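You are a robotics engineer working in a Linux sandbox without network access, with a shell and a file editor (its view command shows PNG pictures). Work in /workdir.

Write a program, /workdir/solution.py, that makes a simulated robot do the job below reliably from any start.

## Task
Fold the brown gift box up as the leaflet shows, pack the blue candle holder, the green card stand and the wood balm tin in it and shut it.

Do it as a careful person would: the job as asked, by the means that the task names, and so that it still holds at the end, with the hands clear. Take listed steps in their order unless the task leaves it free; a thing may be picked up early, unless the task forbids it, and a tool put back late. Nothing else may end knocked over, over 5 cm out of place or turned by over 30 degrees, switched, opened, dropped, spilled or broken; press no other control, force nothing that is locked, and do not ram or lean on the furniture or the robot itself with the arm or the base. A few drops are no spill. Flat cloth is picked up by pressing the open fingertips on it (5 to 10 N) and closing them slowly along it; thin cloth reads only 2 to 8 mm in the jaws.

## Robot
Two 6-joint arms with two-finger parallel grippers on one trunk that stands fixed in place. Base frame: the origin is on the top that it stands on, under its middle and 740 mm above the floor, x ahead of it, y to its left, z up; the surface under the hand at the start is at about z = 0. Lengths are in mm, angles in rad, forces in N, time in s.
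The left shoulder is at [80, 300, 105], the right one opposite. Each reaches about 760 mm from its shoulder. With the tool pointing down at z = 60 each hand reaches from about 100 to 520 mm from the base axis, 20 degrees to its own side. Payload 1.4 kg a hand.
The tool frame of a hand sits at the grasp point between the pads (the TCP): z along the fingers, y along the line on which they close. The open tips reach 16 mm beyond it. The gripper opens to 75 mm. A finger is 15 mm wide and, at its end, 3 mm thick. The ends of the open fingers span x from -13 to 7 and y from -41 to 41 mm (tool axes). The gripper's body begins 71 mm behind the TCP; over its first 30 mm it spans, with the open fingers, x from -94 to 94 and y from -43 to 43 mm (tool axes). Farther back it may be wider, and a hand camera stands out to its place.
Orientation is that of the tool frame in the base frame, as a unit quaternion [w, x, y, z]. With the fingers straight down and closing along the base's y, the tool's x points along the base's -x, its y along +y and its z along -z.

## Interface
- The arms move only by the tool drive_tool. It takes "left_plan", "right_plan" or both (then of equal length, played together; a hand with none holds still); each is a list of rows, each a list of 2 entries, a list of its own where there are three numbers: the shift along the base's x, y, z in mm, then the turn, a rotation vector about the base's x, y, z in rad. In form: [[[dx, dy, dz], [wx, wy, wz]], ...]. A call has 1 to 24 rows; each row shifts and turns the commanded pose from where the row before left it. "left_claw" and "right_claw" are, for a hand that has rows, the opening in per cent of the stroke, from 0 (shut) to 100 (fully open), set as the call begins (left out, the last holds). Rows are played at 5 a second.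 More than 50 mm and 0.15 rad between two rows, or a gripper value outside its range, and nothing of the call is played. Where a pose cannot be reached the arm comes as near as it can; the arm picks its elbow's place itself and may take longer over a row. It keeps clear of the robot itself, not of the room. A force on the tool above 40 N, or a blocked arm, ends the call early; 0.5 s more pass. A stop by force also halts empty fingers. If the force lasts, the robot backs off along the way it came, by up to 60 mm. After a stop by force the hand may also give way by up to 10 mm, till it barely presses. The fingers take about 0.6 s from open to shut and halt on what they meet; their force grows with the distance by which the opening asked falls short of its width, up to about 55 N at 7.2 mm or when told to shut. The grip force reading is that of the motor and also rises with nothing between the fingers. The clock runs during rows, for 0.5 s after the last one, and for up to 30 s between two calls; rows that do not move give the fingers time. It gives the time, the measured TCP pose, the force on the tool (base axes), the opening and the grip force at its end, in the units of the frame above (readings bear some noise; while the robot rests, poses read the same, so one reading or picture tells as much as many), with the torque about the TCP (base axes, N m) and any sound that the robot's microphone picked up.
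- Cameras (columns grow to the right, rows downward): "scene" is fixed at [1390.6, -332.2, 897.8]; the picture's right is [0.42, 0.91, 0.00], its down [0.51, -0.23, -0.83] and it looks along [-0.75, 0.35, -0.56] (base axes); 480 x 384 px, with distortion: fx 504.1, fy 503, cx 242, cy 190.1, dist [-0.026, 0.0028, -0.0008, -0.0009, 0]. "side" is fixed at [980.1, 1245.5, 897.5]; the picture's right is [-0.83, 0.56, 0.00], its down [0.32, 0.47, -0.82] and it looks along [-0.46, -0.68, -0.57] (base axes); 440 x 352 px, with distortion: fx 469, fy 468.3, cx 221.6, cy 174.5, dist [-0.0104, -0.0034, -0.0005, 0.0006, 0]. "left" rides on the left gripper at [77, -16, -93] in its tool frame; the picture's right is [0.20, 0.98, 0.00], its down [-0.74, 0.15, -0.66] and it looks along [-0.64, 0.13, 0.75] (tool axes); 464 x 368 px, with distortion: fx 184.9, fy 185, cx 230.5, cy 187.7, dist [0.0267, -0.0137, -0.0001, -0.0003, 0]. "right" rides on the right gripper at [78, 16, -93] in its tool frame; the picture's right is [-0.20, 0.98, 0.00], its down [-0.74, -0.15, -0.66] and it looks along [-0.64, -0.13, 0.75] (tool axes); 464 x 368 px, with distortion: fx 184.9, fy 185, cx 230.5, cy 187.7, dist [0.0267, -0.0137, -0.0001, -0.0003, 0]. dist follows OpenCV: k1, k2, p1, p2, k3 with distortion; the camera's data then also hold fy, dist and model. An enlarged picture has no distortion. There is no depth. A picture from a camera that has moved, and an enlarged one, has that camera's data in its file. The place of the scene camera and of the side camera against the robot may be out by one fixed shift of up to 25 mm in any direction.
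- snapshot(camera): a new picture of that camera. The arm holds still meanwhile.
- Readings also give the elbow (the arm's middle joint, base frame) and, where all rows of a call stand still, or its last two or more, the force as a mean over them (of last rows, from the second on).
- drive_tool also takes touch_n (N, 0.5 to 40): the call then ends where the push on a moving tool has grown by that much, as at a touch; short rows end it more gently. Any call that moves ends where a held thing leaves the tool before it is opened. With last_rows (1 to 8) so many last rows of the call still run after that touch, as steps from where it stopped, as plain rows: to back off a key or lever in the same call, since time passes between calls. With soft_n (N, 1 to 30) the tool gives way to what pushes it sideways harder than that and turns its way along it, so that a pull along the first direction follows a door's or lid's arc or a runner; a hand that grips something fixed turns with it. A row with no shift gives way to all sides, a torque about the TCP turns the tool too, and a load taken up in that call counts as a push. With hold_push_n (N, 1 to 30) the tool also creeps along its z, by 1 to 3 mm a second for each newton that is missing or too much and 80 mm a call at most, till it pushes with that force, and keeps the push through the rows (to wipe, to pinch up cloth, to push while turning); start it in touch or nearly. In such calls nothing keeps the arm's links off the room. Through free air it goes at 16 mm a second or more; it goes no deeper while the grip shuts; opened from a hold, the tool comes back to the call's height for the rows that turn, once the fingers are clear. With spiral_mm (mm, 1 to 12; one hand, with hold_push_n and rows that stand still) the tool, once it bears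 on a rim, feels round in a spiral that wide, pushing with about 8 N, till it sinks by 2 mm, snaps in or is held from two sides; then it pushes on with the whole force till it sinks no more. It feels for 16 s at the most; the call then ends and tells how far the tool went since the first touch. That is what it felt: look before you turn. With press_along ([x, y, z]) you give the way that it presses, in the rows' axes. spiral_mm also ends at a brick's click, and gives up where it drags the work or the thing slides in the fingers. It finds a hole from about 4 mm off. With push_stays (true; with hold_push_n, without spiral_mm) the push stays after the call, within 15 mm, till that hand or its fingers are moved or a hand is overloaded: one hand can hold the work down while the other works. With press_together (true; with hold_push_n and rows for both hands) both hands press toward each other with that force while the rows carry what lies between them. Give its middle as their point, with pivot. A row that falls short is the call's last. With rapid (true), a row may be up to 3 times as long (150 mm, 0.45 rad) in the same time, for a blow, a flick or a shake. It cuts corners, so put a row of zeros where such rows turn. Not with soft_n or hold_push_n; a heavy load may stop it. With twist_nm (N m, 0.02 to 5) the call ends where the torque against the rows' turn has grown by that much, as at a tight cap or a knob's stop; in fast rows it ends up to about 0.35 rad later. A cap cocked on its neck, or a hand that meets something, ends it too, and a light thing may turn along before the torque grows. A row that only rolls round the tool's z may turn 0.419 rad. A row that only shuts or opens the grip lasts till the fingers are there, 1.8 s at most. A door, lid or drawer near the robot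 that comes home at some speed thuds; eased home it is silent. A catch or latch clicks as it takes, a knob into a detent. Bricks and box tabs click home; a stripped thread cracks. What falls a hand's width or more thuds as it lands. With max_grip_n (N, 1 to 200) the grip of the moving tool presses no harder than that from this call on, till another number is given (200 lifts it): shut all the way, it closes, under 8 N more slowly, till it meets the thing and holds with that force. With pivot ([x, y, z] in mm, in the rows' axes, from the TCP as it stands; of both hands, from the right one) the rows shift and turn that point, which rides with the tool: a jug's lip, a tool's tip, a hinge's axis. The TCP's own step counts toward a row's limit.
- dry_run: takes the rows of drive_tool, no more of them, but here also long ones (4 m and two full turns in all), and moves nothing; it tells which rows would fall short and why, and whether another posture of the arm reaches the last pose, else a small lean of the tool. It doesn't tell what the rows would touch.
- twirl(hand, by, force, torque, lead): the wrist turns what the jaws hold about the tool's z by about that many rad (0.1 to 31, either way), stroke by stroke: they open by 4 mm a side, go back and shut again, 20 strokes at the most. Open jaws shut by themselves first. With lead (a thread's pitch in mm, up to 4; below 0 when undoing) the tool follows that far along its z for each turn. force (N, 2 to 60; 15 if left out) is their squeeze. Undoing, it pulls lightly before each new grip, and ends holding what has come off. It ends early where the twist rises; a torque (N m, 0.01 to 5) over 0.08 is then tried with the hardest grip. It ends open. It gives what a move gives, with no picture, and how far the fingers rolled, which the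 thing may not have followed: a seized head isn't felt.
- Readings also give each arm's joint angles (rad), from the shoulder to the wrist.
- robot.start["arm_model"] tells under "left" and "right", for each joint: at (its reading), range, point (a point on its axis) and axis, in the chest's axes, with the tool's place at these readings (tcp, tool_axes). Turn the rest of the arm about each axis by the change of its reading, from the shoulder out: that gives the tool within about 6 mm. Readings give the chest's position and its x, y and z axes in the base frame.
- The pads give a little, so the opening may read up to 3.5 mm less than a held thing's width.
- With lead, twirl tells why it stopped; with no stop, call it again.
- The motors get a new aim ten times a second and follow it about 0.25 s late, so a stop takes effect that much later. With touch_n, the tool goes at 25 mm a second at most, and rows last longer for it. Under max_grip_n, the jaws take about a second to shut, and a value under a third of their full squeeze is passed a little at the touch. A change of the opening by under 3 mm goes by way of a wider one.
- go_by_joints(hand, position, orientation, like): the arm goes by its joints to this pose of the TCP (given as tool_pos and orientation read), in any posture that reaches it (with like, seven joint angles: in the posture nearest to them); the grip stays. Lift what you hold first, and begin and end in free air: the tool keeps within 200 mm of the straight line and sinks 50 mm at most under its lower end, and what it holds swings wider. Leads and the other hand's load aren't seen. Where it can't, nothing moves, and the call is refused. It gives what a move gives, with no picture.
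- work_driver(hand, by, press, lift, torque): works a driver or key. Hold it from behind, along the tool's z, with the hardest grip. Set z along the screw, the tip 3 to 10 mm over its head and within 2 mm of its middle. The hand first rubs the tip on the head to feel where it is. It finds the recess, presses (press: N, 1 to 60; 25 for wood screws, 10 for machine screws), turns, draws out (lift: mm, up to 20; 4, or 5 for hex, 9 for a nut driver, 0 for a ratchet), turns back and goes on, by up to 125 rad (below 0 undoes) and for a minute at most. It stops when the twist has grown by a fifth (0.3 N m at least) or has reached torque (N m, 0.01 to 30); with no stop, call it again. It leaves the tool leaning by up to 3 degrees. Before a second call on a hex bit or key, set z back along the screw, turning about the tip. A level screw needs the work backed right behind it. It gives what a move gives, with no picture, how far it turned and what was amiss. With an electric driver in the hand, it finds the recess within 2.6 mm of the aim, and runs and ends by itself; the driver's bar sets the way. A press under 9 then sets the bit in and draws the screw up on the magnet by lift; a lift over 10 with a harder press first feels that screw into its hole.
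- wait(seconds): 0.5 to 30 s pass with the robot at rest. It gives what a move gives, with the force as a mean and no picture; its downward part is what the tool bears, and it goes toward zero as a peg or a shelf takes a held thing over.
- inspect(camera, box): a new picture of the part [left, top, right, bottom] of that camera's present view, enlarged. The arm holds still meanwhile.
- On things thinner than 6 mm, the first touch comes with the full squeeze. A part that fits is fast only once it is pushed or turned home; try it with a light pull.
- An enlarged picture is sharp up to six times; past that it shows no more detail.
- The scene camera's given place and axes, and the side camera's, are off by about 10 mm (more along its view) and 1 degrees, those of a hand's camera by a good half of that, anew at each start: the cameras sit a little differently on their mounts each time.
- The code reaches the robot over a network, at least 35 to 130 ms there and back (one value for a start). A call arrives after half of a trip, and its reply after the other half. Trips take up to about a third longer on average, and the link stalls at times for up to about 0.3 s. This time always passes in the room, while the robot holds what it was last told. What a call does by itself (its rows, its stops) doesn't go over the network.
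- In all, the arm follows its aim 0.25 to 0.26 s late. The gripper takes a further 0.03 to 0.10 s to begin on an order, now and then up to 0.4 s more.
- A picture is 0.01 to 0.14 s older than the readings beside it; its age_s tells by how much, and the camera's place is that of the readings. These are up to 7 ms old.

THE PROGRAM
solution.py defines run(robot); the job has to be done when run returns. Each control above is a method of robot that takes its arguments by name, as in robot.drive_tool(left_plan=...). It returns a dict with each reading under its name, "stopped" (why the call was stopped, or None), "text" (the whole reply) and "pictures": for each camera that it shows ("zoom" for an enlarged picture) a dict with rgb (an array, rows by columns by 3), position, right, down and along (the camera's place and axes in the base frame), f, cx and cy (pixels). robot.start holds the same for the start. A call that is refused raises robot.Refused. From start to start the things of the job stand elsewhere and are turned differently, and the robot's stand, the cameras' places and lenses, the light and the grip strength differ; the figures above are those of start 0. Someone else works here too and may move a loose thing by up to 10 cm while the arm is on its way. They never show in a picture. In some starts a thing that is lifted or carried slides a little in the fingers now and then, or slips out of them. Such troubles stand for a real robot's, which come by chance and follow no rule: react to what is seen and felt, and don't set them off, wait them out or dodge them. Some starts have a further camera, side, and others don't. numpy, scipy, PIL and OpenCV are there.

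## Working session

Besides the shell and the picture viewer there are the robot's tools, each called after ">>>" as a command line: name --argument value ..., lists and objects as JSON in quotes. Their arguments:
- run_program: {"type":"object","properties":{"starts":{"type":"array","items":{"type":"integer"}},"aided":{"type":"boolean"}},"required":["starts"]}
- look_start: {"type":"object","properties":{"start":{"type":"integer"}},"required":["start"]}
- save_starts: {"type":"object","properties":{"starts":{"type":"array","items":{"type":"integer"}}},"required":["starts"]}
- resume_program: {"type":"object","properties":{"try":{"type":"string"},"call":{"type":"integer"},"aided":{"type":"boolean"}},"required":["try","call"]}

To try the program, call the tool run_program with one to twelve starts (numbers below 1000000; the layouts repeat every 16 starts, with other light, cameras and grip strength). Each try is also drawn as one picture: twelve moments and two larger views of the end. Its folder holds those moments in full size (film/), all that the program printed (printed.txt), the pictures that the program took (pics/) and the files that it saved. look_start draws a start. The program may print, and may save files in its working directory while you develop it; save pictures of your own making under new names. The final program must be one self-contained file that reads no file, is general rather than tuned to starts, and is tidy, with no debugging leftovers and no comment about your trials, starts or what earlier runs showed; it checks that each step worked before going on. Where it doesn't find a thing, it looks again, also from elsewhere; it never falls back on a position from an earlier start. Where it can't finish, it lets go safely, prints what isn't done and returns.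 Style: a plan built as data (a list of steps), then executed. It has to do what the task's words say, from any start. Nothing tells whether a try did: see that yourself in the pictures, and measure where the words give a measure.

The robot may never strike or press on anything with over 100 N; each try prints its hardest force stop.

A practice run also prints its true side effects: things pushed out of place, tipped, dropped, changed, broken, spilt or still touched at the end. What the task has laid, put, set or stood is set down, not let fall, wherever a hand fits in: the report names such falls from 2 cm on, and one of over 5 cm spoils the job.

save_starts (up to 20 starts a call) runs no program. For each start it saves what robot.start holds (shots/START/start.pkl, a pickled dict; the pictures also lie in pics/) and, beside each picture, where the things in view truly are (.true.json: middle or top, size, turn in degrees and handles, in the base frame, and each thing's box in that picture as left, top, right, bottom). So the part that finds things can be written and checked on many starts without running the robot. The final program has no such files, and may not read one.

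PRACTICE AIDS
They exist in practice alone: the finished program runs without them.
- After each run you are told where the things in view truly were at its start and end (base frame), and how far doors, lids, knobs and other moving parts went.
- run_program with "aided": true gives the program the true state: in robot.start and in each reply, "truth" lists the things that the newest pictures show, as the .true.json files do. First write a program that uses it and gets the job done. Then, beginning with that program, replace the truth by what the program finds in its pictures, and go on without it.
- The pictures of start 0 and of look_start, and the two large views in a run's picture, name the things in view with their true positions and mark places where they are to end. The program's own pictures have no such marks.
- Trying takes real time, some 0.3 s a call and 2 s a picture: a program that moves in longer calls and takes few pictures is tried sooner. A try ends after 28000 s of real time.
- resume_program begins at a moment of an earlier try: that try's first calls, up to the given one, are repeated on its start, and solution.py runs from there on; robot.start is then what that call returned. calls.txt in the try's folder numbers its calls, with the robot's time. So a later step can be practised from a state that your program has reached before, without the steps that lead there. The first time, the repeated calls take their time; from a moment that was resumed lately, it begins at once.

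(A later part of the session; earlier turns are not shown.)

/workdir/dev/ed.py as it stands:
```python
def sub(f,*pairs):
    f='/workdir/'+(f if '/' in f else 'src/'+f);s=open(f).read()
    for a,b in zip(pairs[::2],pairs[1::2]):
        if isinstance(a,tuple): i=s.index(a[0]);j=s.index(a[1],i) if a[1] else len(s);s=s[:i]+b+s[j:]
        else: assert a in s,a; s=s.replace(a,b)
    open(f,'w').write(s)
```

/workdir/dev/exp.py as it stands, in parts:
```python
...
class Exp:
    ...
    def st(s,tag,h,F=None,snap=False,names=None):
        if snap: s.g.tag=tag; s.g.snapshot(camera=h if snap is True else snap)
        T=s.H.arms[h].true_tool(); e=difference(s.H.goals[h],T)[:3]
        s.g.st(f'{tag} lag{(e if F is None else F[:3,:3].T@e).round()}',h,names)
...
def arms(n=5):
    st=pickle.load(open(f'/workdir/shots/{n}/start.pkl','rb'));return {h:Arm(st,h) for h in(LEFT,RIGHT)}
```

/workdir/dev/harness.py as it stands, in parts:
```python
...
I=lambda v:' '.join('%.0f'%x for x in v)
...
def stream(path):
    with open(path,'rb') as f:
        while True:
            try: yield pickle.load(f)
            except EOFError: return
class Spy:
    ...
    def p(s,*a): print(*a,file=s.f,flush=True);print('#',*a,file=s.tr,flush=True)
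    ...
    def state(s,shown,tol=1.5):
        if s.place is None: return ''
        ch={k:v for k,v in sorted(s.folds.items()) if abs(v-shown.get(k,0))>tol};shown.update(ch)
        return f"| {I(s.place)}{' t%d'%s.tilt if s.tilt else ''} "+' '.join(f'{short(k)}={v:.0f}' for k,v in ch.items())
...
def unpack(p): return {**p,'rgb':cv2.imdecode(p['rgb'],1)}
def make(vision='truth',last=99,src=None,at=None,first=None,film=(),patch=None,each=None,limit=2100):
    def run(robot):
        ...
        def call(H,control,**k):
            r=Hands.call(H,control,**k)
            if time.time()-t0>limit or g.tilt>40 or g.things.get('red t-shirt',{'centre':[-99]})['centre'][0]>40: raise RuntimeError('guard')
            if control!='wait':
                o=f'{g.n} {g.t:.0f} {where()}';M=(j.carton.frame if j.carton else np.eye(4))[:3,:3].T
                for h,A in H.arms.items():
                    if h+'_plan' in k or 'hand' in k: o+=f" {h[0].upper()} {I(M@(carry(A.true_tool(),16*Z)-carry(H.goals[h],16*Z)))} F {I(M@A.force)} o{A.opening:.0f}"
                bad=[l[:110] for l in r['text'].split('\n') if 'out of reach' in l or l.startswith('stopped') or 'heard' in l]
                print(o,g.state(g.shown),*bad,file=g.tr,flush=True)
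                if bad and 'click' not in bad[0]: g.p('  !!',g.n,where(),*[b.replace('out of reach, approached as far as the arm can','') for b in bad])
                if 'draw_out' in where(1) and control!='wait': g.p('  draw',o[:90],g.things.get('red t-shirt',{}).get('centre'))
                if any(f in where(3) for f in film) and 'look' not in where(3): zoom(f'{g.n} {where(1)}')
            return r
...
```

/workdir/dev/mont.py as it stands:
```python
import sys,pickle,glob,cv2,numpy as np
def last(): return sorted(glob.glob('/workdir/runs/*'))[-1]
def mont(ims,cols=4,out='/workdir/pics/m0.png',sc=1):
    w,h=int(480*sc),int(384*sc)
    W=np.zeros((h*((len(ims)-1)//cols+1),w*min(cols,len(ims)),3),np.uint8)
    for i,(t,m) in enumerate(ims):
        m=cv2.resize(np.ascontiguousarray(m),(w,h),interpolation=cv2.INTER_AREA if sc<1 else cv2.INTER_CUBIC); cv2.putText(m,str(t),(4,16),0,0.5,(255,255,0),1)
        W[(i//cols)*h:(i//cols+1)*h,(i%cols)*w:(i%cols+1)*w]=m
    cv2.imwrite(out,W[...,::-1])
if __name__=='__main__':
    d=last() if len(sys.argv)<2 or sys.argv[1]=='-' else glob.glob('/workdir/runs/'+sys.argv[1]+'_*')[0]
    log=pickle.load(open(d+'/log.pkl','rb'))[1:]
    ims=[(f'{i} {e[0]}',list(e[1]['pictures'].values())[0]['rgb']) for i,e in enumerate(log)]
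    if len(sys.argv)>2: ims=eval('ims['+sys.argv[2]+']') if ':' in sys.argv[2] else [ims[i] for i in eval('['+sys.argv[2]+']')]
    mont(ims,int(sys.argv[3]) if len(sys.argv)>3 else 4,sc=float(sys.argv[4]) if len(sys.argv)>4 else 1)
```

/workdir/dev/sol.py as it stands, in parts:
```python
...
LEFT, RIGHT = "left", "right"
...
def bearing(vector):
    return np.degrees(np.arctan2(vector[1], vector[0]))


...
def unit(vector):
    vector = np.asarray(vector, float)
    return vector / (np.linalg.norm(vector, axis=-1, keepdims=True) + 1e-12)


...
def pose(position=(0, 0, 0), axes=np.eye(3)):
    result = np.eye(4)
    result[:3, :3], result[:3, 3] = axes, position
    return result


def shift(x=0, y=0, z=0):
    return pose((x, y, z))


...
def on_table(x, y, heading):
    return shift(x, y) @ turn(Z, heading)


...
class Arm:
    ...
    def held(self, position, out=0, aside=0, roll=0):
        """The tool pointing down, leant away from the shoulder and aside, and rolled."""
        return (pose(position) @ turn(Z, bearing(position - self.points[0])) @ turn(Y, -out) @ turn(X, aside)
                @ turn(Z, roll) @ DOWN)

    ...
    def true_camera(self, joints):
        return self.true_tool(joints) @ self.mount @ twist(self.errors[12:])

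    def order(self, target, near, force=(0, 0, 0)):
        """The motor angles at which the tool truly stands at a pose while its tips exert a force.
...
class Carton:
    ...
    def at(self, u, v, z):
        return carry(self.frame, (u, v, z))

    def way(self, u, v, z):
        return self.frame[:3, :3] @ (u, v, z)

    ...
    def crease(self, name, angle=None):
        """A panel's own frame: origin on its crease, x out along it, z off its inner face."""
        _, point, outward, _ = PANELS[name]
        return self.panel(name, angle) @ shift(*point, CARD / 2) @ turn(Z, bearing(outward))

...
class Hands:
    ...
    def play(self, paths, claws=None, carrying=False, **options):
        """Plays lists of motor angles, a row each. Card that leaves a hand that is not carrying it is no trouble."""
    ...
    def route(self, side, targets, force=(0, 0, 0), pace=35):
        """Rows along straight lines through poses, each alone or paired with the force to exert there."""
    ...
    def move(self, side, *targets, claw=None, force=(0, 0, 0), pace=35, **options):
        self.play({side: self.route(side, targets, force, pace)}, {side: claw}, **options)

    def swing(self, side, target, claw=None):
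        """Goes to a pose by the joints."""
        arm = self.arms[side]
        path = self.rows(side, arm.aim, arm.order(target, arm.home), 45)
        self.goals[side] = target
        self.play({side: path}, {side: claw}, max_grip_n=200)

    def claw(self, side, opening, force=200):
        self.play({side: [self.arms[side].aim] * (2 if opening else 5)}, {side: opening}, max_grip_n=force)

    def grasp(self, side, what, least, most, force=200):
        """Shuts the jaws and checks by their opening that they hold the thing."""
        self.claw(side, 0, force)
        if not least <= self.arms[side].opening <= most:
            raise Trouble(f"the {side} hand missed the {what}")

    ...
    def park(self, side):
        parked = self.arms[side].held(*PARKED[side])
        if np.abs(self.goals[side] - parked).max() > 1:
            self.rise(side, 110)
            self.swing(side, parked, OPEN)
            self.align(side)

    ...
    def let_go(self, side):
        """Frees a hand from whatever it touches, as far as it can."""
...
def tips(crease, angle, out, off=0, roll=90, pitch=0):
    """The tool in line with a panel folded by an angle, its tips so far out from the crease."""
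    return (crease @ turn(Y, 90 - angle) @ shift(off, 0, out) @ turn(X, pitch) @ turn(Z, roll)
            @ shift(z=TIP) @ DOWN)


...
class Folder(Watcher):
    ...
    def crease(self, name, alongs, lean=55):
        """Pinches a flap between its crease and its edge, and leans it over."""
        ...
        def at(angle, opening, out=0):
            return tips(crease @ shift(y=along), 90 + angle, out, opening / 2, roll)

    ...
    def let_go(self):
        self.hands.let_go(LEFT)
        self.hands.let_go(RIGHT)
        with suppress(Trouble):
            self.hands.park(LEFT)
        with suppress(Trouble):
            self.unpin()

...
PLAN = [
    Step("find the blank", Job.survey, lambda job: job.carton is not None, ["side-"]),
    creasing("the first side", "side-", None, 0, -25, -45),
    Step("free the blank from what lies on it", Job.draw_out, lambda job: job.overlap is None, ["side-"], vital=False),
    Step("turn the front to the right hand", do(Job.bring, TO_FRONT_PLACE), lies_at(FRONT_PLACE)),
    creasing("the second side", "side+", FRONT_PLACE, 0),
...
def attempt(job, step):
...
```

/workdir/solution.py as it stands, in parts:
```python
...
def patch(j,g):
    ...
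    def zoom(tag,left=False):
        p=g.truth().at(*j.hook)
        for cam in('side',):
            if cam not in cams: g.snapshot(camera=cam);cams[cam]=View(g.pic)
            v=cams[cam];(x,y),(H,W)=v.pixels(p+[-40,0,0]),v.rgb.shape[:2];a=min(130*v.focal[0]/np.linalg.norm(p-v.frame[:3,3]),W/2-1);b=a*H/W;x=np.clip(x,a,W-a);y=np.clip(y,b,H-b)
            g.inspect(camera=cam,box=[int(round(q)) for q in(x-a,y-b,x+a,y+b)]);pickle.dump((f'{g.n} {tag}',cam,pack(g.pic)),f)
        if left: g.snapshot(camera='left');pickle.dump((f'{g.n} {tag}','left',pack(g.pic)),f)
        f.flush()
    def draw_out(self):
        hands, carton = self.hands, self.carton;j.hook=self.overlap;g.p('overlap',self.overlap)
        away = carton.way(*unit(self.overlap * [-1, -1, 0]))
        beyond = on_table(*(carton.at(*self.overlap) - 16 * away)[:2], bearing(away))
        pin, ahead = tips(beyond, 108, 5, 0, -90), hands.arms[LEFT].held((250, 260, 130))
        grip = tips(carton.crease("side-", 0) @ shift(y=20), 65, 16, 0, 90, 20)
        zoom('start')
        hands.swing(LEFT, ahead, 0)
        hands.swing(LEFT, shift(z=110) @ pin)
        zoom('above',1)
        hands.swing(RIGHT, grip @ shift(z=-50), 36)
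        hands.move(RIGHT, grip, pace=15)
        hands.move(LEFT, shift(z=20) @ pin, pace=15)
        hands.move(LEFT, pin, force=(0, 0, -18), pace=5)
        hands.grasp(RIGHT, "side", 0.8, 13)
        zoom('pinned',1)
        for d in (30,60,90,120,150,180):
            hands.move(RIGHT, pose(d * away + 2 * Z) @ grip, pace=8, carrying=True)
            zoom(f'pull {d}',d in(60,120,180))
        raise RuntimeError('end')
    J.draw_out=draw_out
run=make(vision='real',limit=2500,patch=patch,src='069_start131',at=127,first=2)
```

```bash
cd /workdir; cut -c1-150 runs/070_start131/out.txt; cat > dev/hook.py <<'E'
import sys,glob; sys.path.insert(0,'/workdir/dev')
from harness import *
from mont import mont
ims=[(d[-7:]+' '+t,unpack(p)['rgb']) for d in sorted(glob.glob('/workdir/runs/'+sys.argv[1])) for t,c,p in eval('list(stream(d+"/hook.pkl"))['+sys.argv[2]+']')]
mont(ims,int(sys.argv[3]),sc=float(sys.argv[4]))
E
python3 dev/hook.py '070*' : 4 0.9
```

```text
  draw 128 184 draw_out:1063 L -2 -0 -0 F -1 -0 -1 o0 None
  draw 129 187 draw_out:1064 L -1 -0 -1 F -1 -1 0 o0 [-117.0, 273.0, 31.0]
  draw 130 190 draw_out:1066 R -2 -1 1 F -2 -2 -0 o36 [-117.0, 273.0, 31.0]
  draw 131 191 draw_out:1067 R -2 -2 0 F -2 -1 -1 o36 [-117.0, 273.0, 31.0]
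  draw 132 194 draw_out:1068 L 1 1 1 F -1 -0 1 o0 [-117.0, 273.0, 29.0]
  draw 133 196 draw_out:1069 L -7 -4 -2 F -4 -3 22 o0 [-118.0, 270.0, 26.0]
  draw 134 198 draw_out:1070 grasp:785 R -1 -0 1 F -1 -2 0 o2 [-118.0, 270.0, 26.0]
  draw 135 201 draw_out:1071 R -15 7 2 F -10 -2 -1 o2 [-93.0, 273.0, 24.0]
  draw 136 202 draw_out:1075 let_go:813 R -6 1 -1 F -5 -1 -1 o2 [-93.0, 273.0, 24.0]
  draw 137 203 draw_out:1075 let_go:814 R -1 1 -4 F 0 -0 -1 o24 [-95.0, 274.0, 23.0]
  draw 138 205 draw_out:1075 let_go:815 R 1 1 -2 F 4 3 1 o24 [-95.0, 274.0, 23.0]
  draw 139 206 draw_out:1075 let_go:817 R 0 1 1 F -3 -3 -1 o24 [-95.0, 274.0, 23.0]
  draw 140 209 draw_out:1076 park:802 R 1 1 -0 F 2 0 1 o75 [-95.0, 274.0, 23.0]
  draw 141 210 draw_out:1076 park:803 L 7 -3 -2 F 2 -0 7 o0 R 1 0 -0 F 0 0 1 o75 [-95.0, 274.0, 23.0]
  draw 142 212 draw_out:1077 L 1 -0 -1 F -0 0 -1 o0 [-97.0, 275.0, 24.0]
  draw 143 215 draw_out:1078 L -2 0 -0 F -1 0 -2 o0 [-97.0, 275.0, 24.0]
2 free the blank from wh n150 t225 c1 | 343 270 7 s-=62
3 turn the front to the  n157 t244 c0 | 389 320 -103 s-=87 ERR -17 4 0 {'s-': -24}
workdir/dev/harness.py", line 113, in attempt  "/workdir/dev/sol.py", line 1609, in attempt "/workdir/dev/sol.py", line 1536, in <lambda> le "/workdir
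real 304 cpu 2Traceback (most recent call last):
  File "/workdir/dev/hook.py", line 5, in <module>
    mont(ims,int(sys.argv[3]),sc=float(sys.argv[4]))
    ~~~~^^^^^^^^^^^^^^^^^^^^^^^^^^^^^^^^^^^^^^^^^^^^
  File "/workdir/dev/mont.py", line 9, in mont
    cv2.imwrite(out,W[...,::-1])
    ~~~~~~~~~~~^^^^^^^^^^^^^^^^^
cv2.error: OpenCV(4.12.0) /io/opencv/modules/imgcodecs/src/loadsave.cpp:1146: error: (-215:Assertion failed) !_img.empty() in function 'imwrite'
```

View /workdir/pics/m0.png

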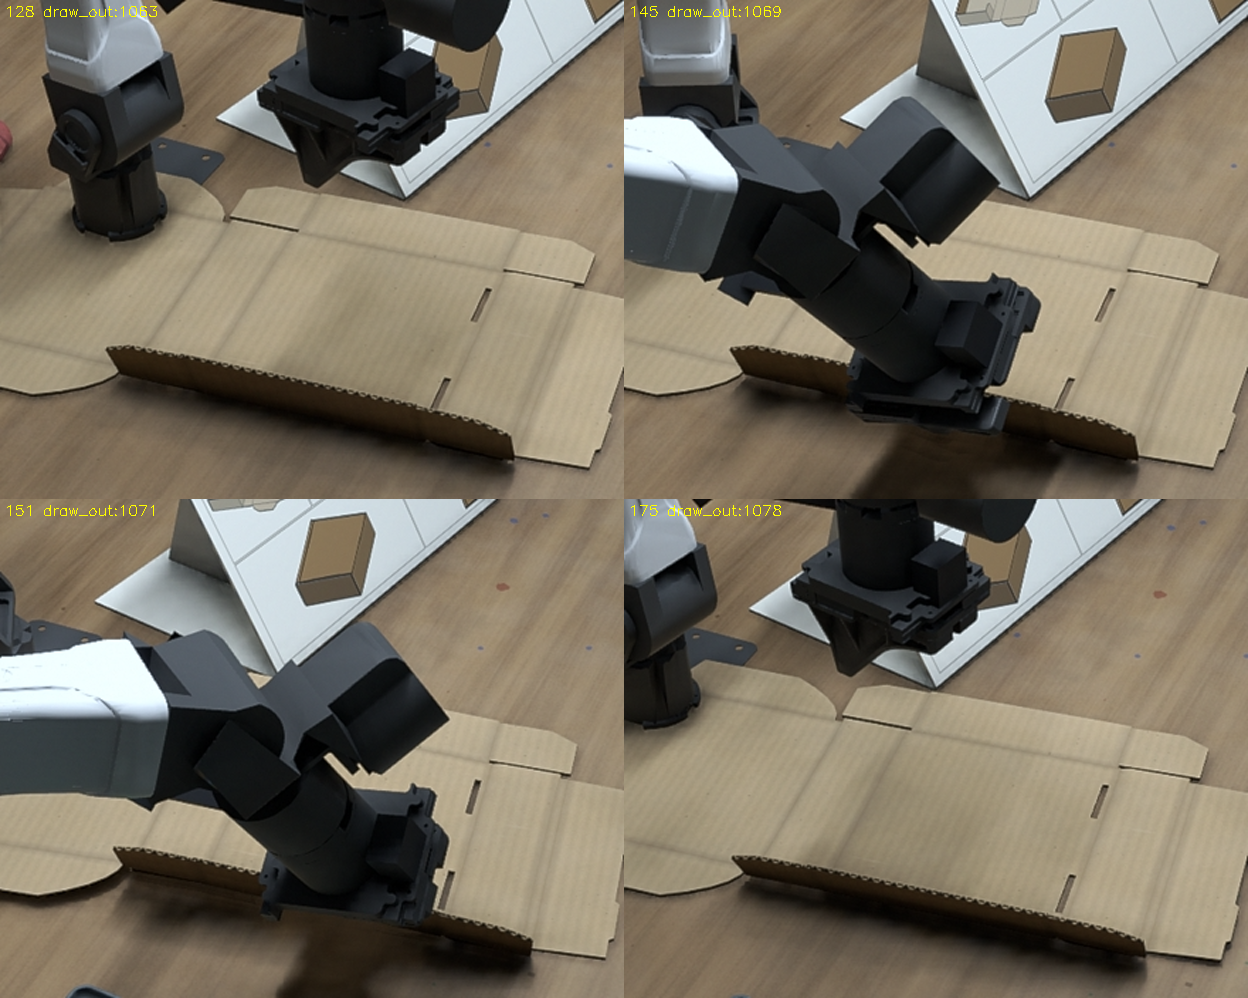

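```bash
cd /workdir; sed -i 's/    J.draw_out=draw_out/    PLAN[2]=PLAN[2]._replace(action=draw_out)/' solution.py; sed -i "s/if 'draw_out' in where(1) and control!='wait': g.p('  draw',o\[:90\]/if getattr(j,'step',0)==2 and control!='wait' and 'look' not in where(1): g.p('  draw',o[:90],g.state({}) [:22]/" dev/harness.py; grep -n "  draw" dev/harness.py; sed -n 40,70p dev/fake.py
```

```text
63:                if getattr(j,'step',0)==2 and control!='wait' and 'look' not in where(1): g.p('  draw',o[:90],g.state({}) [:22],g.things.get('red t-shirt',{}).get('centre'))
        return s.wait()
def main(n,last=99,quiet=0):
    R=Fake(n);T=truth(n);b=T['brown gift box']
    class J(Job):
        def picture(s,h): s.hands.wait();R.pics+=1
        def learn(s,v): return Carton([*b['centre'][:2],b['yaw']-90])
        def fit(s,v,n=0): return M(s.carton)
        fit_lid=fit
    M=lambda c:type('M',(),dict(carton=c,share=1))
    sol.overlaid=lambda v,c:[c.at(-320,18,3)]*9*(n==3);sol.locate=lambda v,c:M(c);sol.sight=lambda t,*a:Sighting(1,*T[t.name]['centre'][:2],T[t.name].get('yaw',0))
    j=R.job=J(R);j.hands.grasp=lambda h,*a:j.hands.claw(h,0)
    for i,st in enumerate(PLAN[:last]):
        R.step=i;t=R.r['t']
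        if 'square' in st.what: j.carton.folds[st.watched[0]]=65
        if 'lid shut' in st.what: j.carton.folds.update(back=84,lid=65)
        sol.attempt(j,st)
        if 'crease' in st.what: j.carton.folds[st.watched[0]]=70
        if not quiet: print(f'[{i} {st.what} {R.r["t"]-t:.0f}s]',end=' ' )
    print('\n',n,round(R.r['t']),'s',R.calls,'calls',R.pics,'pictures')
if __name__=='__main__':
    for n in eval('['+sys.argv[1]+']'): main(n,*map(int,sys.argv[2:]))
```

>>> resume_program --try "069_start131" --call 127 --aided true

```text
start 131: the program ran to its end; ended at 237 s after 51 calls; force stops 0; side effects: tee red was pushed out of place; picture: runs/071_start131/film.png
truly, at the start (base frame, mm): brown gift box middle [282.0, 260.0, 2.0], turned 96.0 degrees; blue candle holder middle [315.0, -10.0, 14.0], turned 86.0 degrees; brown gift box inside top [280.0, 260.0, 3.0], turned 96.0 degrees; green card stand middle [399.0, -16.0, 14.0], turned 86.0 degrees; wood balm tin middle [484.0, -22.0, 14.0], turned 86.0 degrees; folded green t-shirt middle [455.0, -245.0, 31.0], turned 91.0 degrees; brown gift box front wall middle [388.0, 270.0, 2.0], turned to -0.0 degrees (shut 90.0, open 0.0); brown gift box wall top middle [416.0, 273.0, 2.0], turned to 0.0 degrees (shut 90.0, open 0.0); folded green t-shirt middle [445.0, -249.0, 10.0], turned 89.0 degrees; brown gift box inner wall middle [443.0, 276.0, 2.0], turned to 0.0 degrees (shut 90.0, open 0.0); brown gift box right front ear middle [378.0, 381.0, 2.0], turned to 0.0 degrees (shut 90.0, open 0.0); brown gift box left front ear middle [400.0, 160.0, 2.0], turned to 0.0 degrees (shut 90.0, open 0.0); brown gift box right side middle [271.0, 371.0, 2.0], turned to -0.0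 degrees (shut 90.0, open 0.0); blue t-shirt middle [208.0, -283.0, 31.0], its own corners (two of the hem, then the upper outer ends) [[285.0, -276.0, 1.0], [213.0, -286.0, 1.0], [157.0, -182.0, 1.0], [262.0, -358.0, 1.0]], the middle of its top edge [123.0, -259.0, 5.0], 20% lying open; brown gift box left side middle [293.0, 149.0, 2.0], turned to 0.0 degrees (shut 90.0, open 0.0); brown gift box back wall middle [176.0, 249.0, 2.0], turned to 0.1 degrees (shut 90.0, open 0.0)
truly, at the end (base frame, mm): brown gift box middle [425.0, 268.0, 2.0], turned 97.0 degrees; blue candle holder middle [315.0, -10.0, 14.0], turned 86.0 degrees; brown gift box inside top [423.0, 268.0, 3.0], turned 97.0 degrees; green card stand middle [399.0, -16.0, 14.0], turned 86.0 degrees; wood balm tin middle [484.0, -22.0, 14.0], turned 86.0 degrees; red t-shirt middle [-60.0, 276.0, 22.0], its own corners (two of the hem, then the upper outer ends) [[-192.0, 275.0, 2.0], [-123.0, 268.0, 1.0], [-88.0, 188.0, 1.0], [-110.0, 365.0, 1.0]], the middle of its top edge [94.0, 257.0, 3.0], 29% lying open; blue t-shirt middle [208.0, -283.0, 31.0], its own corners (two of the hem, then the upper outer ends) [[285.0, -276.0, 1.0], [213.0, -286.0, 1.0], [157.0, -182.0, 1.0], [262.0, -358.0, 1.0]], the middle of its top edge [123.0, -259.0, 5.0], 20% lying open; folded green t-shirt middle [455.0, -245.0, 31.0], turned 91.0 degrees; folded green t-shirt middle [445.0, -249.0, 10.0], turned 89.0 degrees; orange pen blank middle [-159.0, 24.0, 10.0], turned -92.0 degrees; brown gift box lid flap middle [123.0, 232.0, 4.0], turned to -0.7 degrees (shut 90.0, open 0.0); red pen blank middle [-149.0, -12.0, 10.0], turned -87.0 degrees; white pen blank middle [-158.0, -48.0, 10.0], turned -91.0 degrees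; blue pen blank middle [-156.0, -84.0, 10.0], turned -92.0 degrees; brown gift box left lid wing middle [228.0, 143.0, 3.0], turned to -0.0 degrees (shut 90.0, open 0.0); brown gift box lid middle [219.0, 243.0, 3.0], turned to 0.6 degrees (shut 90.0, open 0.0)
truly, parts that move: brown gift box front wall turns from 90 (shut) to 0 (open) degrees: -0 at the start, -0 to 2.2 on the way, 0.9 at the end; brown gift box wall top turns from 90 (shut) to 0 (open) degrees: 0 at the start, -0.1 to 1.9 on the way, 1.3 at the end; brown gift box inner wall turns from 90 (shut) to 0 (open) degrees: 0 at the start, -0.1 to 0.3 on the way, 0.3 at the end; brown gift box right front ear turns from 90 (shut) to 0 (open) degrees: 0 at the start, 0 to 0 on the way, 0 at the end; brown gift box left front ear turns from 90 (shut) to 0 (open) degrees: 0 at the start, -1 to 0 on the way, -0.7 at the end; brown gift box right side turns from 90 (shut) to 0 (open) degrees: -0 at the start, -0 to 0.5 on the way, 0.5 at the end; brown gift box left side turns from 90 (shut) to 0 (open) degrees: 0 at the start, 0 to 71.2 on the way, 62.9 at the end; brown gift box back wall turns from 90 (shut) to 0 (open) degrees: 0.1 at the start, -4.9 to 0.3 on the way, 0.3 at the end
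```

```bash
cd /workdir; cut -c1-150 runs/071_start131/out.txt; python3 dev/hook.py '071*' : 4 0.9
```

```text
overlap [-319.8   20.5    3. ]
  draw 130 184  L -2 -0 0 F 0 -1 -0 o0 | 280 256 6 s-=71 None
  draw 131 187  L -1 -0 -0 F -0 -1 -0 o0 | 280 256 6 s-=71 [-117.0, 273.0, 31.0]
  draw 134 191  R -2 -1 0 F -1 -1 0 o36 | 280 256 6 s-=71 [-117.0, 273.0, 31.0]
  draw 135 192  R -2 -1 1 F -2 -1 0 o36 | 280 256 6 s-=71 [-117.0, 273.0, 31.0]
  draw 136 194  L 1 1 1 F 0 -1 2 o0 | 280 256 6 s-=71 [-117.0, 273.0, 29.0]
  draw 137 197  L -13 -8 -4 F -5 -3 28 o0 | 280 256 6 s-=71 [-119.0, 269.0, 26.0]
  draw 138 199 grasp:785 R 0 -0 2 F -1 -2 0 o2 | 280 260 7 t1 s-=64 [-119.0, 269.0, 26.0]
  draw 141 201  R -5 1 -0 F -3 -2 -1 o2 | 301 261 8 t2 s-=65 [-118.0, 269.0, 26.0]
  draw 143 203  R -12 5 2 F -7 -1 1 o2 | 319 267 9 t3 back=-3 [-110.0, 273.0, 26.0]
  draw 146 205  R -18 10 3 F -10 -2 0 o2 | 342 273 9 t4 back=-5 [-101.0, 273.0, 25.0]
  draw 148 206  R -19 11 4 F -11 -1 1 o2 | 368 276 10 t4 back=- [-89.0, 273.0, 24.0]
  draw 151 208  R -20 12 4 F -11 -0 2 o2 | 397 278 10 t4 back=- [-76.0, 275.0, 23.0]
  > free the blank from what lies on it: the right hand does not reach there
  draw 153 210 let_go:1109 let_go:813 L 4 0 1 F -1 -0 1 o0 | 419 269 8 t2 back=-2 [-64.0, 277.0, 23.0]
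  draw 154 210 let_go:1109 let_go:814 L 1 -1 -0 F -0 -1 -1 o0 | 421 268 7 t2 back=-2 [-63.0, 277.0, 23.0]
  draw 155 212 let_go:1109 let_go:815 L -1 -2 -1 F 2 -0 -1 o0 | 424 268 7 t1 lid=-3  [-59.0, 276.0, 22.0]
  draw 156 213 let_go:1109 let_go:817 L 0 -1 -1 F 1 1 -0 o0 | 424 268 7 t1 lid=-3  [-59.0, 276.0, 22.0]
  draw 157 214 let_go:1110 let_go:813 R -0 1 -0 F -2 -2 -0 o2 | 424 268 7 t2 lid=-3  [-60.0, 276.0, 22.0]
  draw 158 215 let_go:1110 let_go:814 R -1 -1 -4 F 4 4 0 o24 | 425 268 7 lid=-3 s-= [-60.0, 276.0, 22.0]
  draw 159 217 let_go:1110 let_go:815 R -1 0 -4 F -1 -1 -1 o24 | 425 268 7 lid=-3 s-= [-60.0, 276.0, 22.0]
  draw 160 218 let_go:1110 let_go:817 R 0 1 -4 F -1 -1 -1 o24 | 425 268 7 lid=-3 s-= [-60.0, 276.0, 22.0]
  !! 161 let_go:1112 park:802 left hand : row 5 (row 5: the arm would meet the robot's body; s
  draw 161 219 let_go:1112 park:802 L -503 -281 -37 F 0 1 -1 o75 | 425 268 7 lid=-3 s-= [-60.0, 276.0, 22.0]
  draw 162 220 let_go:1114 unpin:1106 R 0 1 0 F -3 -2 -2 o24 | 425 268 7 lid=-3 s-= [-60.0, 276.0, 22.0]
  draw 163 223 let_go:1114 unpin:1106 R 1 0 -2 F 0 -1 1 o75 | 425 268 7 s-=63 [-60.0, 276.0, 22.0]
  draw 164 224 let_go:1114 unpin:1106 L -0 -0 0 F 1 1 -1 o75 R 1 1 -1 F -0 -1 -2 o75 | 425 268 7 s-=63 [-60.0, 276.0, 22.0]
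  !! 165 look:925 views_of:904 left hand : row 1 (row 1: the arm would meet the robot's body; s
  !! 167 look:927 let_go:814 left hand : row 1 (row 1: the arm would meet the robot's body; s
  !! 168 look:925 views_of:904 left hand : row 1 (row 1: the arm would meet the robot's body; s
  !! 169 look:927 let_go:813 left hand : row 1 (row 1: the arm would meet the robot's body; s
  !! 170 look:925 views_of:904 left hand : row 1 (row 1: the arm would meet the robot's body; s
  !! 171 look:927 let_go:813 left hand : row 1 (row 1: the arm would meet the robot's body; s
2 free the blank from wh n171 t230 c1 | 425 268 7 s-=63 ERR -146 -11 -1 {}
  > Giving up: the box is not to be seen
  !! 172 let_go:1109 let_go:813 left hand : row 1 (row 1: the arm would meet the robot's body; s
  draw 172 231 let_go:1109 let_go:813 L -0 0 -6 F -0 -1 -1 o75 | 425 268 7 s-=63 [-60.0, 276.0, 22.0]
  draw 173 232 let_go:1110 let_go:813 R 0 0 0 F -2 -1 -2 o75 | 425 268 7 s-=63 [-60.0, 276.0, 22.0]
  draw 174 232 let_go:1110 let_go:814 R 1 0 0 F -2 0 -2 o75 | 425 268 7 s-=63 [-60.0, 276.0, 22.0]
  draw 175 234 let_go:1110 let_go:815 R 1 0 -1 F -1 0 -2 o75 | 425 268 7 s-=63 [-60.0, 276.0, 22.0]
  !! 176 let_go:1112 park:802 left hand : row 1 (row 1: the arm would meet the robot's body; s
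  draw 176 235 let_go:1112 park:802 L -504 -283 -35 F 0 1 -0 o75 | 425 268 7 s-=63 [-60.0, 276.0, 22.0]
  draw 177 236 let_go:1114 unpin:1106 R -0 0 1 F -0 0 2 o75 | 425 268 7 s-=63 [-60.0, 276.0, 22.0]
  draw 178 237 let_go:1114 unpin:1106 L 0 0 0 F -0 -0 0 o75 R -0 0 1 F 0 1 1 o75 | 425 268 7 s-=63 [-60.0, 276.0, 22.0]
LEFT UNDONE free the blank from what lies on it
real 178 cpu 1
```

View /workdir/pics/m0.png

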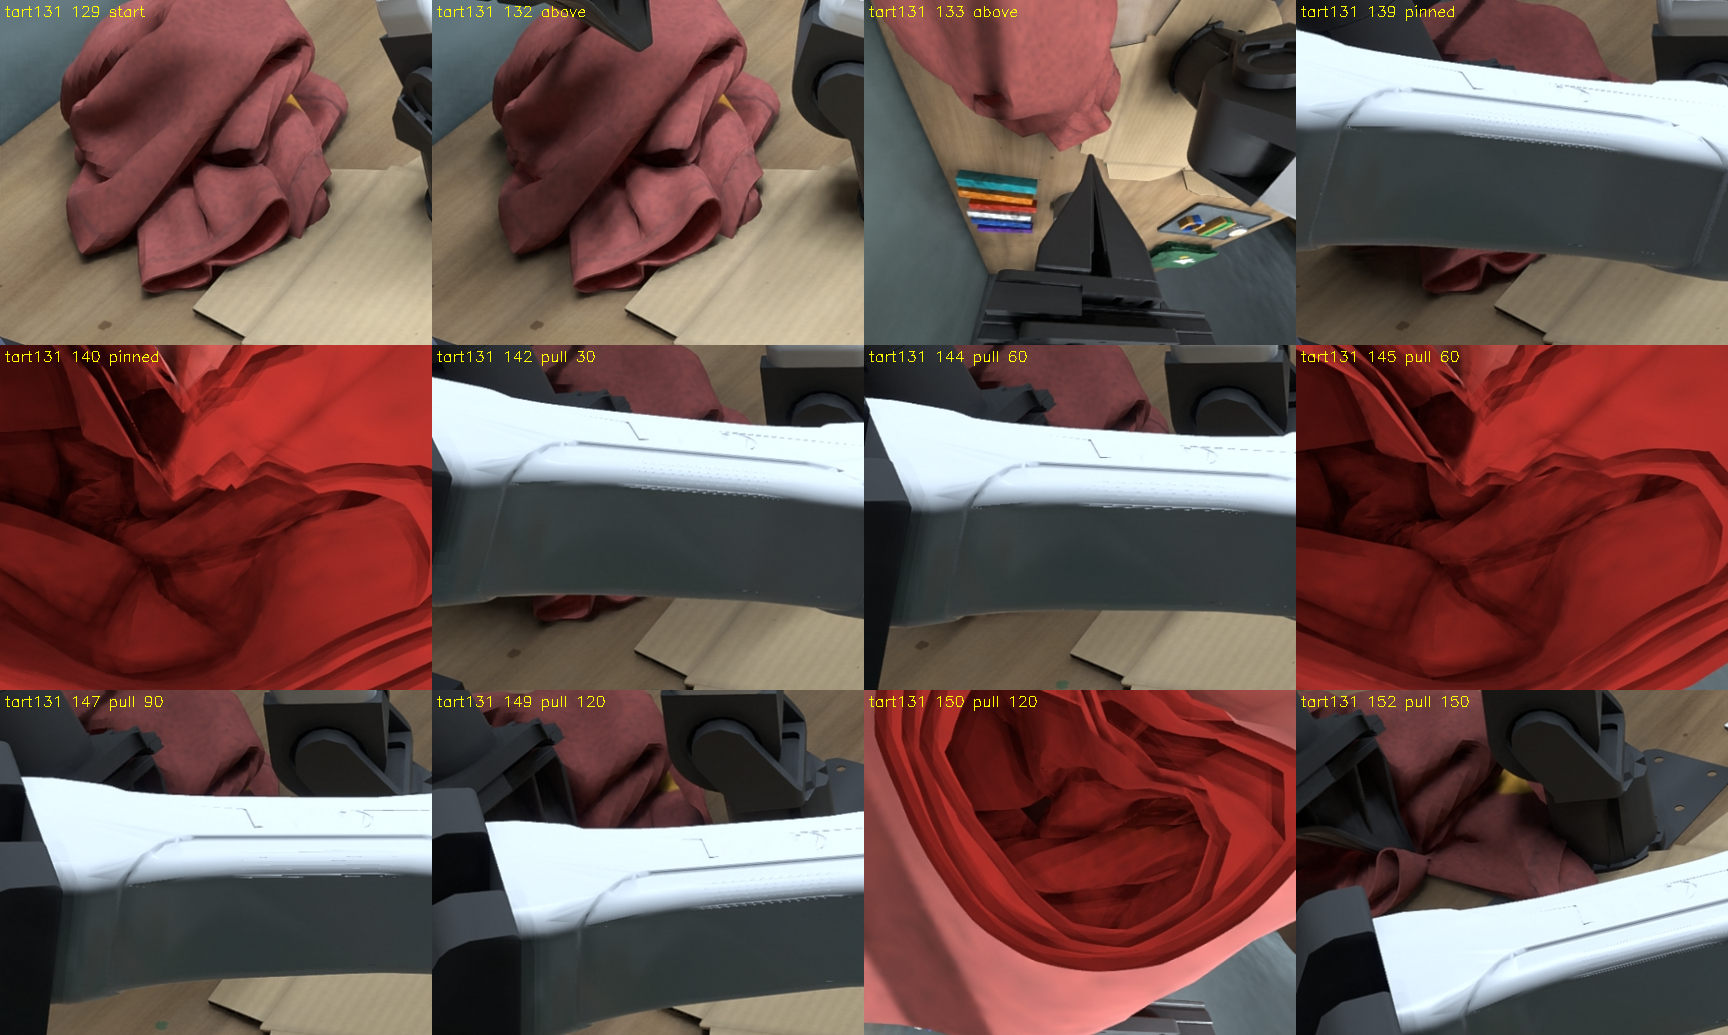

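```bash
cd /workdir; python3 - <<'E'
import sys; sys.path.insert(0,'dev')
from ed import sub
sub('./solution.py',("        pin, ahead =","    PLAN[2]"),
'''        pin, ahead = tips(beyond, 100, 3, 0, 0), hands.arms[LEFT].held((250, 260, 130))
        pin=max([tips(beyond,100,3,0,r) for r in(0,180)],key=hands.arms[LEFT].room)
        grip = tips(carton.crease("side-", 0) @ shift(y=20), 65, 16, 0, 90, 20)
        try:
            hands.swing(LEFT, ahead, 44)
            hands.swing(LEFT, shift(z=110) @ pin)
            hands.move(LEFT, shift(z=20) @ pin, pace=15)
            hands.move(LEFT, pin, force=(0, 0, -3), pace=5)
            zoom('down')
            for o in (32,20,10): hands.claw(LEFT,o)
            hands.claw(LEFT,0)
            hands.move(LEFT, shift(z=3)@pin)
            zoom('pinched')
            hands.swing(RIGHT, grip @ shift(z=-50), 36)
            hands.move(RIGHT, grip, pace=15)
            hands.grasp(RIGHT, "side", 0.8, 13)
            for d,F in ((25,2),(40,6),(50,11),(58,16),(66,21),(72,26)):
                hands.play({RIGHT:hands.route(RIGHT,[pose(d * away + 2 * Z) @ grip],F*away,6),LEFT:hands.route(LEFT,[shift(z=3)@pin],-F*away,6)})
            zoom(f'pull {d}')
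            hands.play({RIGHT:hands.route(RIGHT,[hands.goals[RIGHT]],pace=6),LEFT:hands.route(LEFT,[shift(z=3)@pin],pace=6)})
            hands.let_go(RIGHT);hands.park(RIGHT)
            zoom('off')
            hands.claw(LEFT,30);hands.move(LEFT, shift(z=110) @ pin, pace=15)
            zoom('up',1)
        except Trouble as e: g.p(e);zoom('trouble')
        raise RuntimeError('end')
''')
sub('dev/fake.py',"        sol.attempt(j,st)","        if 'free' in st.what and j.overlap is None: continue\n        sol.attempt(j,st)")
E
python3 dev/fake.py 4 99 1 2>&1 | tail -5 | cut -c1-400
```

```text
24 shut:1503 low 9
24 shut:1504 low 11
24 shut:1504 right room 2 z 73 [-86.  51. -81.]

 4 980 s 606 calls 133 pictures
```

>>> resume_program --try "069_start131" --call 127 --aided true

```text
start 131: the program ran to its end; ended at 187 s after 4 calls; force stops 0; side effects: none; picture: runs/072_start131/film.png
truly, at the start (base frame, mm): brown gift box middle [282.0, 260.0, 2.0], turned 96.0 degrees; blue candle holder middle [315.0, -10.0, 14.0], turned 86.0 degrees; brown gift box inside top [280.0, 260.0, 3.0], turned 96.0 degrees; green card stand middle [399.0, -16.0, 14.0], turned 86.0 degrees; wood balm tin middle [484.0, -22.0, 14.0], turned 86.0 degrees; folded green t-shirt middle [455.0, -245.0, 31.0], turned 91.0 degrees; brown gift box front wall middle [388.0, 270.0, 2.0], turned to -0.0 degrees (shut 90.0, open 0.0); brown gift box wall top middle [416.0, 273.0, 2.0], turned to 0.0 degrees (shut 90.0, open 0.0); folded green t-shirt middle [445.0, -249.0, 10.0], turned 89.0 degrees; brown gift box inner wall middle [443.0, 276.0, 2.0], turned to 0.0 degrees (shut 90.0, open 0.0); brown gift box right front ear middle [378.0, 381.0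, 2.0], turned to 0.0 degrees (shut 90.0, open 0.0); brown gift box left front ear middle [400.0, 160.0, 2.0], turned to 0.0 degrees (shut 90.0, open 0.0); brown gift box right side middle [271.0, 371.0, 2.0], turned to -0.0 degrees (shut 90.0, open 0.0); blue t-shirt middle [208.0, -283.0, 31.0], its own corners (two of the hem, then the upper outer ends) [[285.0, -276.0, 1.0], [213.0, -286.0, 1.0], [157.0, -182.0, 1.0], [262.0, -358.0, 1.0]], the middle of its top edge [123.0, -259.0, 5.0], 20% lying open; brown gift box left side middle [293.0, 149.0, 2.0], turned to 0.0 degrees (shut 90.0, open 0.0); brown gift box back wall middle [176.0, 249.0, 2.0], turned to 0.1 degrees (shut 90.0, open 0.0)
truly, at the end (base frame, mm): brown gift box middle [280.0, 256.0, 2.0], turned 96.0 degrees; blue candle holder middle [315.0, -10.0, 14.0], turned 86.0 degrees; brown gift box inside top [279.0, 256.0, 3.0], turned 96.0 degrees; green card stand middle [399.0, -16.0, 14.0], turned 86.0 degrees; wood balm tin middle [484.0, -22.0, 14.0], turned 86.0 degrees; brown gift box left lid wing middle [83.0, 132.0, 3.0], turned to -0.0 degrees (shut 90.0, open 0.0); brown gift box lid flap middle [-21.0, 222.0, 4.0], turned to 0.1 degrees (shut 90.0, open 0.0); brown gift box lid middle [75.0, 233.0, 3.0], turned to 0.6 degrees (shut 90.0, open 0.0); blue t-shirt middle [208.0, -283.0, 31.0], its own corners (two of the hem, then the upper outer ends) [[285.0, -276.0, 1.0], [213.0, -286.0, 1.0], [157.0, -182.0, 1.0], [262.0, -358.0, 1.0]], the middle of its top edge [123.0, -259.0, 5.0], 20% lying open; brown gift box left back ear middle [186.0, 150.0, 25.0], turned to -1.0 degrees (shut 90.0, open 0.0); folded green t-shirt middle [455.0, -245.0, 31.0], turned 91.0 degrees;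 folded green t-shirt middle [445.0, -249.0, 10.0], turned 89.0 degrees; brown gift box back wall middle [175.0, 244.0, 2.0], turned to 0.2 degrees (shut 90.0, open 0.0); red t-shirt middle [-117.0, 273.0, 31.0], its own corners (two of the hem, then the upper outer ends) [[-195.0, 266.0, 1.0], [-123.0, 276.0, 1.0], [-67.0, 172.0, 1.0], [-172.0, 348.0, 1.0]], the middle of its top edge [-31.0, 247.0, 8.0], 20% lying open; brown gift box right lid wing middle [60.0, 333.0, 3.0], turned to -0.0 degrees (shut 90.0, open 0.0); orange pen blank middle [-159.0, 24.0, 10.0], turned -92.0 degrees
truly, parts that move: brown gift box front wall turns from 90 (shut) to 0 (open) degrees: -0 at the start, -0 to 0.4 on the way, 0.4 at the end; brown gift box wall top turns from 90 (shut) to 0 (open) degrees: 0 at the start, -0.1 to 0 on the way, -0.1 at the end; brown gift box inner wall turns from 90 (shut) to 0 (open) degrees: 0 at the start, 0 to 0 on the way, 0 at the end; brown gift box right front ear turns from 90 (shut) to 0 (open) degrees: 0 at the start, 0 to 0 on the way, 0 at the end; brown gift box left front ear turns from 90 (shut) to 0 (open) degrees: 0 at the start, -1 to 0 on the way, -1 at the end; brown gift box right side turns from 90 (shut) to 0 (open) degrees: -0 at the start, -0 to 0.5 on the way, 0.5 at the end; brown gift box left side turns from 90 (shut) to 0 (open) degrees: 0 at the start, 0 to 71.2 on the way, 71.2 at the end; brown gift box back wall turns from 90 (shut) to 0 (open) degrees: 0.1 at the start, 0.1 to 0.2 on the way, 0.2 at the end
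```

```bash
cd /workdir; cut -c7-130 runs/072_start131/out.txt | sed 's/\.0//g'; python3 dev/hook.py '072*' : 3 0.9
```

```text
p [-319.8   20.5    3. ]
 128 184  L -3 -0 -0 F -1 0 -1 o44 | 280 256 6 s-=71 None
29  left hand : row 13 (row 13: the arm would meet the robot's body;
 129 187  L 80 -105 -1 F -1 -2 -1 o44 | 280 256 6 s-=71 [-117, 273, 31]
and out of reach
 the blank from wh n131 t187 c0 | 280 256 6 
r/dev/harness.py", line 113, in attempt  "/workdir/dev/sol.py", line 1609, in attempt   File "solution.py", line 42, in draw
 cpu 0
```

View /workdir/pics/m0.png

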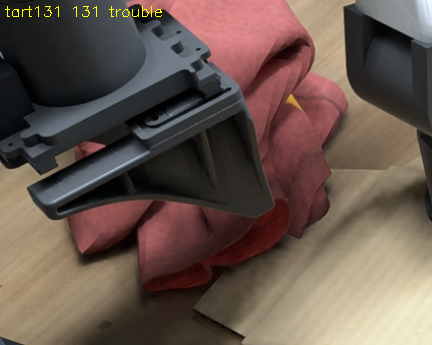

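```bash
cd /workdir; sed -n 1,40p dev/fake.py | cut -c1-330; python3 - <<'E'
import sys; sys.path.insert(0,'dev')
from harness import *
st=[e for e in stream('runs/069_start131/state.pkl') if e['n']==127][0];A=st['hands']['arms'][LEFT];c=st['job']['carton'];o=st['job']['overlap']
away=c.way(*unit(o*[-1,-1,0]));b=on_table(*(c.at(*o)-16*away)[:2],bearing(away));print(b[:2,3],np.degrees(A.limits).round().tolist())
for lean in(100,108,115):
  for r in(-90,-60,-30,0,180):
    T=tips(b,lean,3,0,r)
    for z in(0,110):
      try: q=A.order(shift(z=z)@T,A.home);print(lean,r,z,I(np.degrees(q)),'cam',I(A.true_camera(q)[:3,3]),end=' | ')
      except Trouble: print(lean,r,z,'no',end=' | ')
    print()
E
```

```text
"""offline check of the whole plan: python3 dev/fake.py START [first last]  (arms follow at once, folds go as expected)"""
import sys,os,pickle,traceback,json,glob; sys.path[:0]=['/workdir/dev']
from body import *
import sol; sol.STIFFNESS=sol.STIFFNESS*1e6
def truth(n): return {t['name']:t for f in sorted(glob.glob(f'/workdir/shots/{n}/pics/*.true.json')) for t in (lambda j:j if isinstance(j,list) else j['things'])(json.load(open(f)))}
def where(): return ' '.join(f'{f.name}:{f.lineno}' for f in traceback.extract_stack() if f.filename.endswith('sol.py') and f.name not in('execute','attempt','<lambda>','play','drive','call','move'))
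class Fake:
    class Refused(Exception): pass
    def __init__(s,n):
        s.start=pickle.load(open(f'/workdir/shots/{n}/start.pkl','rb'));s.r={**s.start,'text':'','stopped':None};s.A={h:Arm(s.start,h) for h in(LEFT,RIGHT)};s.calls=0;s.pics=0
    def wait(s,**k): s.r['t']+=.6;s.calls+=1;return s.r
    go_by_joints=wait
    def drive_tool(s,**k):
        G=[];Lf=[];hit={};w=where();low=99
        for h,a in s.A.items():
            if h+'_claw' in k: a.opening=s.r[h+'_opening']=k[h+'_claw']*.75
        for i in range(len(k.get('left_plan') or k['right_plan'])):
            for h,a in s.A.items():
                if h+'_plan' in k:
                    row=np.array(k[h+'_plan'][i]);assert (np.linalg.norm(row,axis=1)<=[50,.15]).all()
                    a.joints=a.solve(advance(a.forward(a.joints),row.ravel()),a.joints)
            b=[balls(a) for a in s.A.values()];G.append(gap(*b));Lf.append(leaflet(b[0]))
            m=b[0] if 'left_plan' in k else b[1];q=m[(m[:,4]>2)&(m[:,4]<8)];low=min(low,(q[:,2]-q[:,3]).min())
            if s.job.carton is not None:
                m=m[(m[:,4]>2)&(m[:,4]<8+('swing' in w))]
                for j,F in enumerate(s.job.carton.panels()):
                    p=carry(inverse(F),m[:,:3]);o=np.array(PANELS[NAMES[j]][3]);d=np.linalg.norm(p-np.clip(p,[*o.min(0),0],[*o.max(0),3]),axis=1)-m[:,3]
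                    k2=NAMES[j]+'/'+PART[int(m[d.argmin(),4])]
                    if d.min()<6: hit[k2]=min(hit.get(k2,9),round(d.min()))
        if min(G)[0]<32: print(s.step,w,'gap %.0f %s %s'%min(G))
        if min(Lf)[0]<35: print(s.step,w,'leaflet %.0f %s'%min(Lf))
        if low<15: print(s.step,w,'low %.0f'%low)
        if hit: print(s.step,w,'near',hit)
        for h,a in s.A.items():
            T=a.forward(a.joints);s.r[h+'_tool_pos']=T[:3,3];s.r[h+'_orientation']=np.roll(Rotation.from_matrix(T[:3,:3]).as_quat(),1);s.r[h+'_joint angles']=np.insert(a.joints,2,0)
            if h+'_plan' in k:
                r=a.room(s.job.hands.goals[h])
                if r<3 and 'survey' not in w: print(s.step,w,h,'room %.0f'%r,'z %.0f'%T[2,3],np.degrees(a.joints[3:]).round())
        s.r['t']+=.2*len(k.get('left_plan') or k['right_plan'])
        return s.wait()
[-61.3 241.5] [[-148.0, 173.0], [-88.0, 118.0], [2.0, 175.0], [-88.0, 88.0], [2.0, 178.0], [-118.0, 118.0]]
100 -90 0 146 -13 140 59 96 58 cam -104 311 102 | 100 -90 110 145 -23 121 83 96 57 cam -96 317 211 | 
100 -60 0 143 -19 144 61 96 85 cam -136 290 96 | 100 -60 110 143 -34 126 83 96 85 cam -121 301 210 | 
100 -30 0 145 -25 147 65 96 117 cam -152 255 93 | 100 -30 110 145 -47 132 83 96 117 cam -126 274 219 | 
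100 0 0 no | 100 0 110 no | 
100 180 0 163 -6 137 57 93 -15 cam -10 265 118 | 100 180 110 162 -14 117 83 93 -16 cam -8 266 227 | 
108 -90 0 149 -5 135 63 99 62 cam -118 311 95 | 108 -90 110 149 -25 121 83 99 62 cam -98 323 206 | 
108 -60 0 148 -10 139 65 99 91 cam -148 289 85 | 108 -60 110 148 -36 126 83 99 90 cam -123 306 206 | 
108 -30 0 150 -16 142 68 99 117 cam -161 265 81 | 108 -30 110 150 -49 132 83 99 117 cam -123 287 216 | 
108 0 0 no | 108 0 110 no | 
108 180 0 164 3 132 61 94 -14 cam -27 264 124 | 108 180 110 164 -13 117 83 95 -14 cam -10 270 226 | 
115 -90 0 152 3 131 67 101 66 cam -129 310 88 | 115 -90 110 152 -26 121 83 101 65 cam -100 326 202 | 
115 -60 0 151 -3 134 69 101 95 cam -158 289 74 | 115 -60 110 151 -37 127 83 101 95 cam -124 308 204 | 
115 -30 0 no | 115 -30 110 no | 
115 0 0 no | 115 0 110 no | 
115 180 0 165 10 127 65 96 -12 cam -43 264 127 | 115 180 110 165 -13 117 83 96 -12 cam -11 272 226 | 
```

```bash
cd /workdir; sed -i 's/pin=max.*/pin=tips(beyond,103,3,0,-50)/' solution.py
```

```text
(no output)
```

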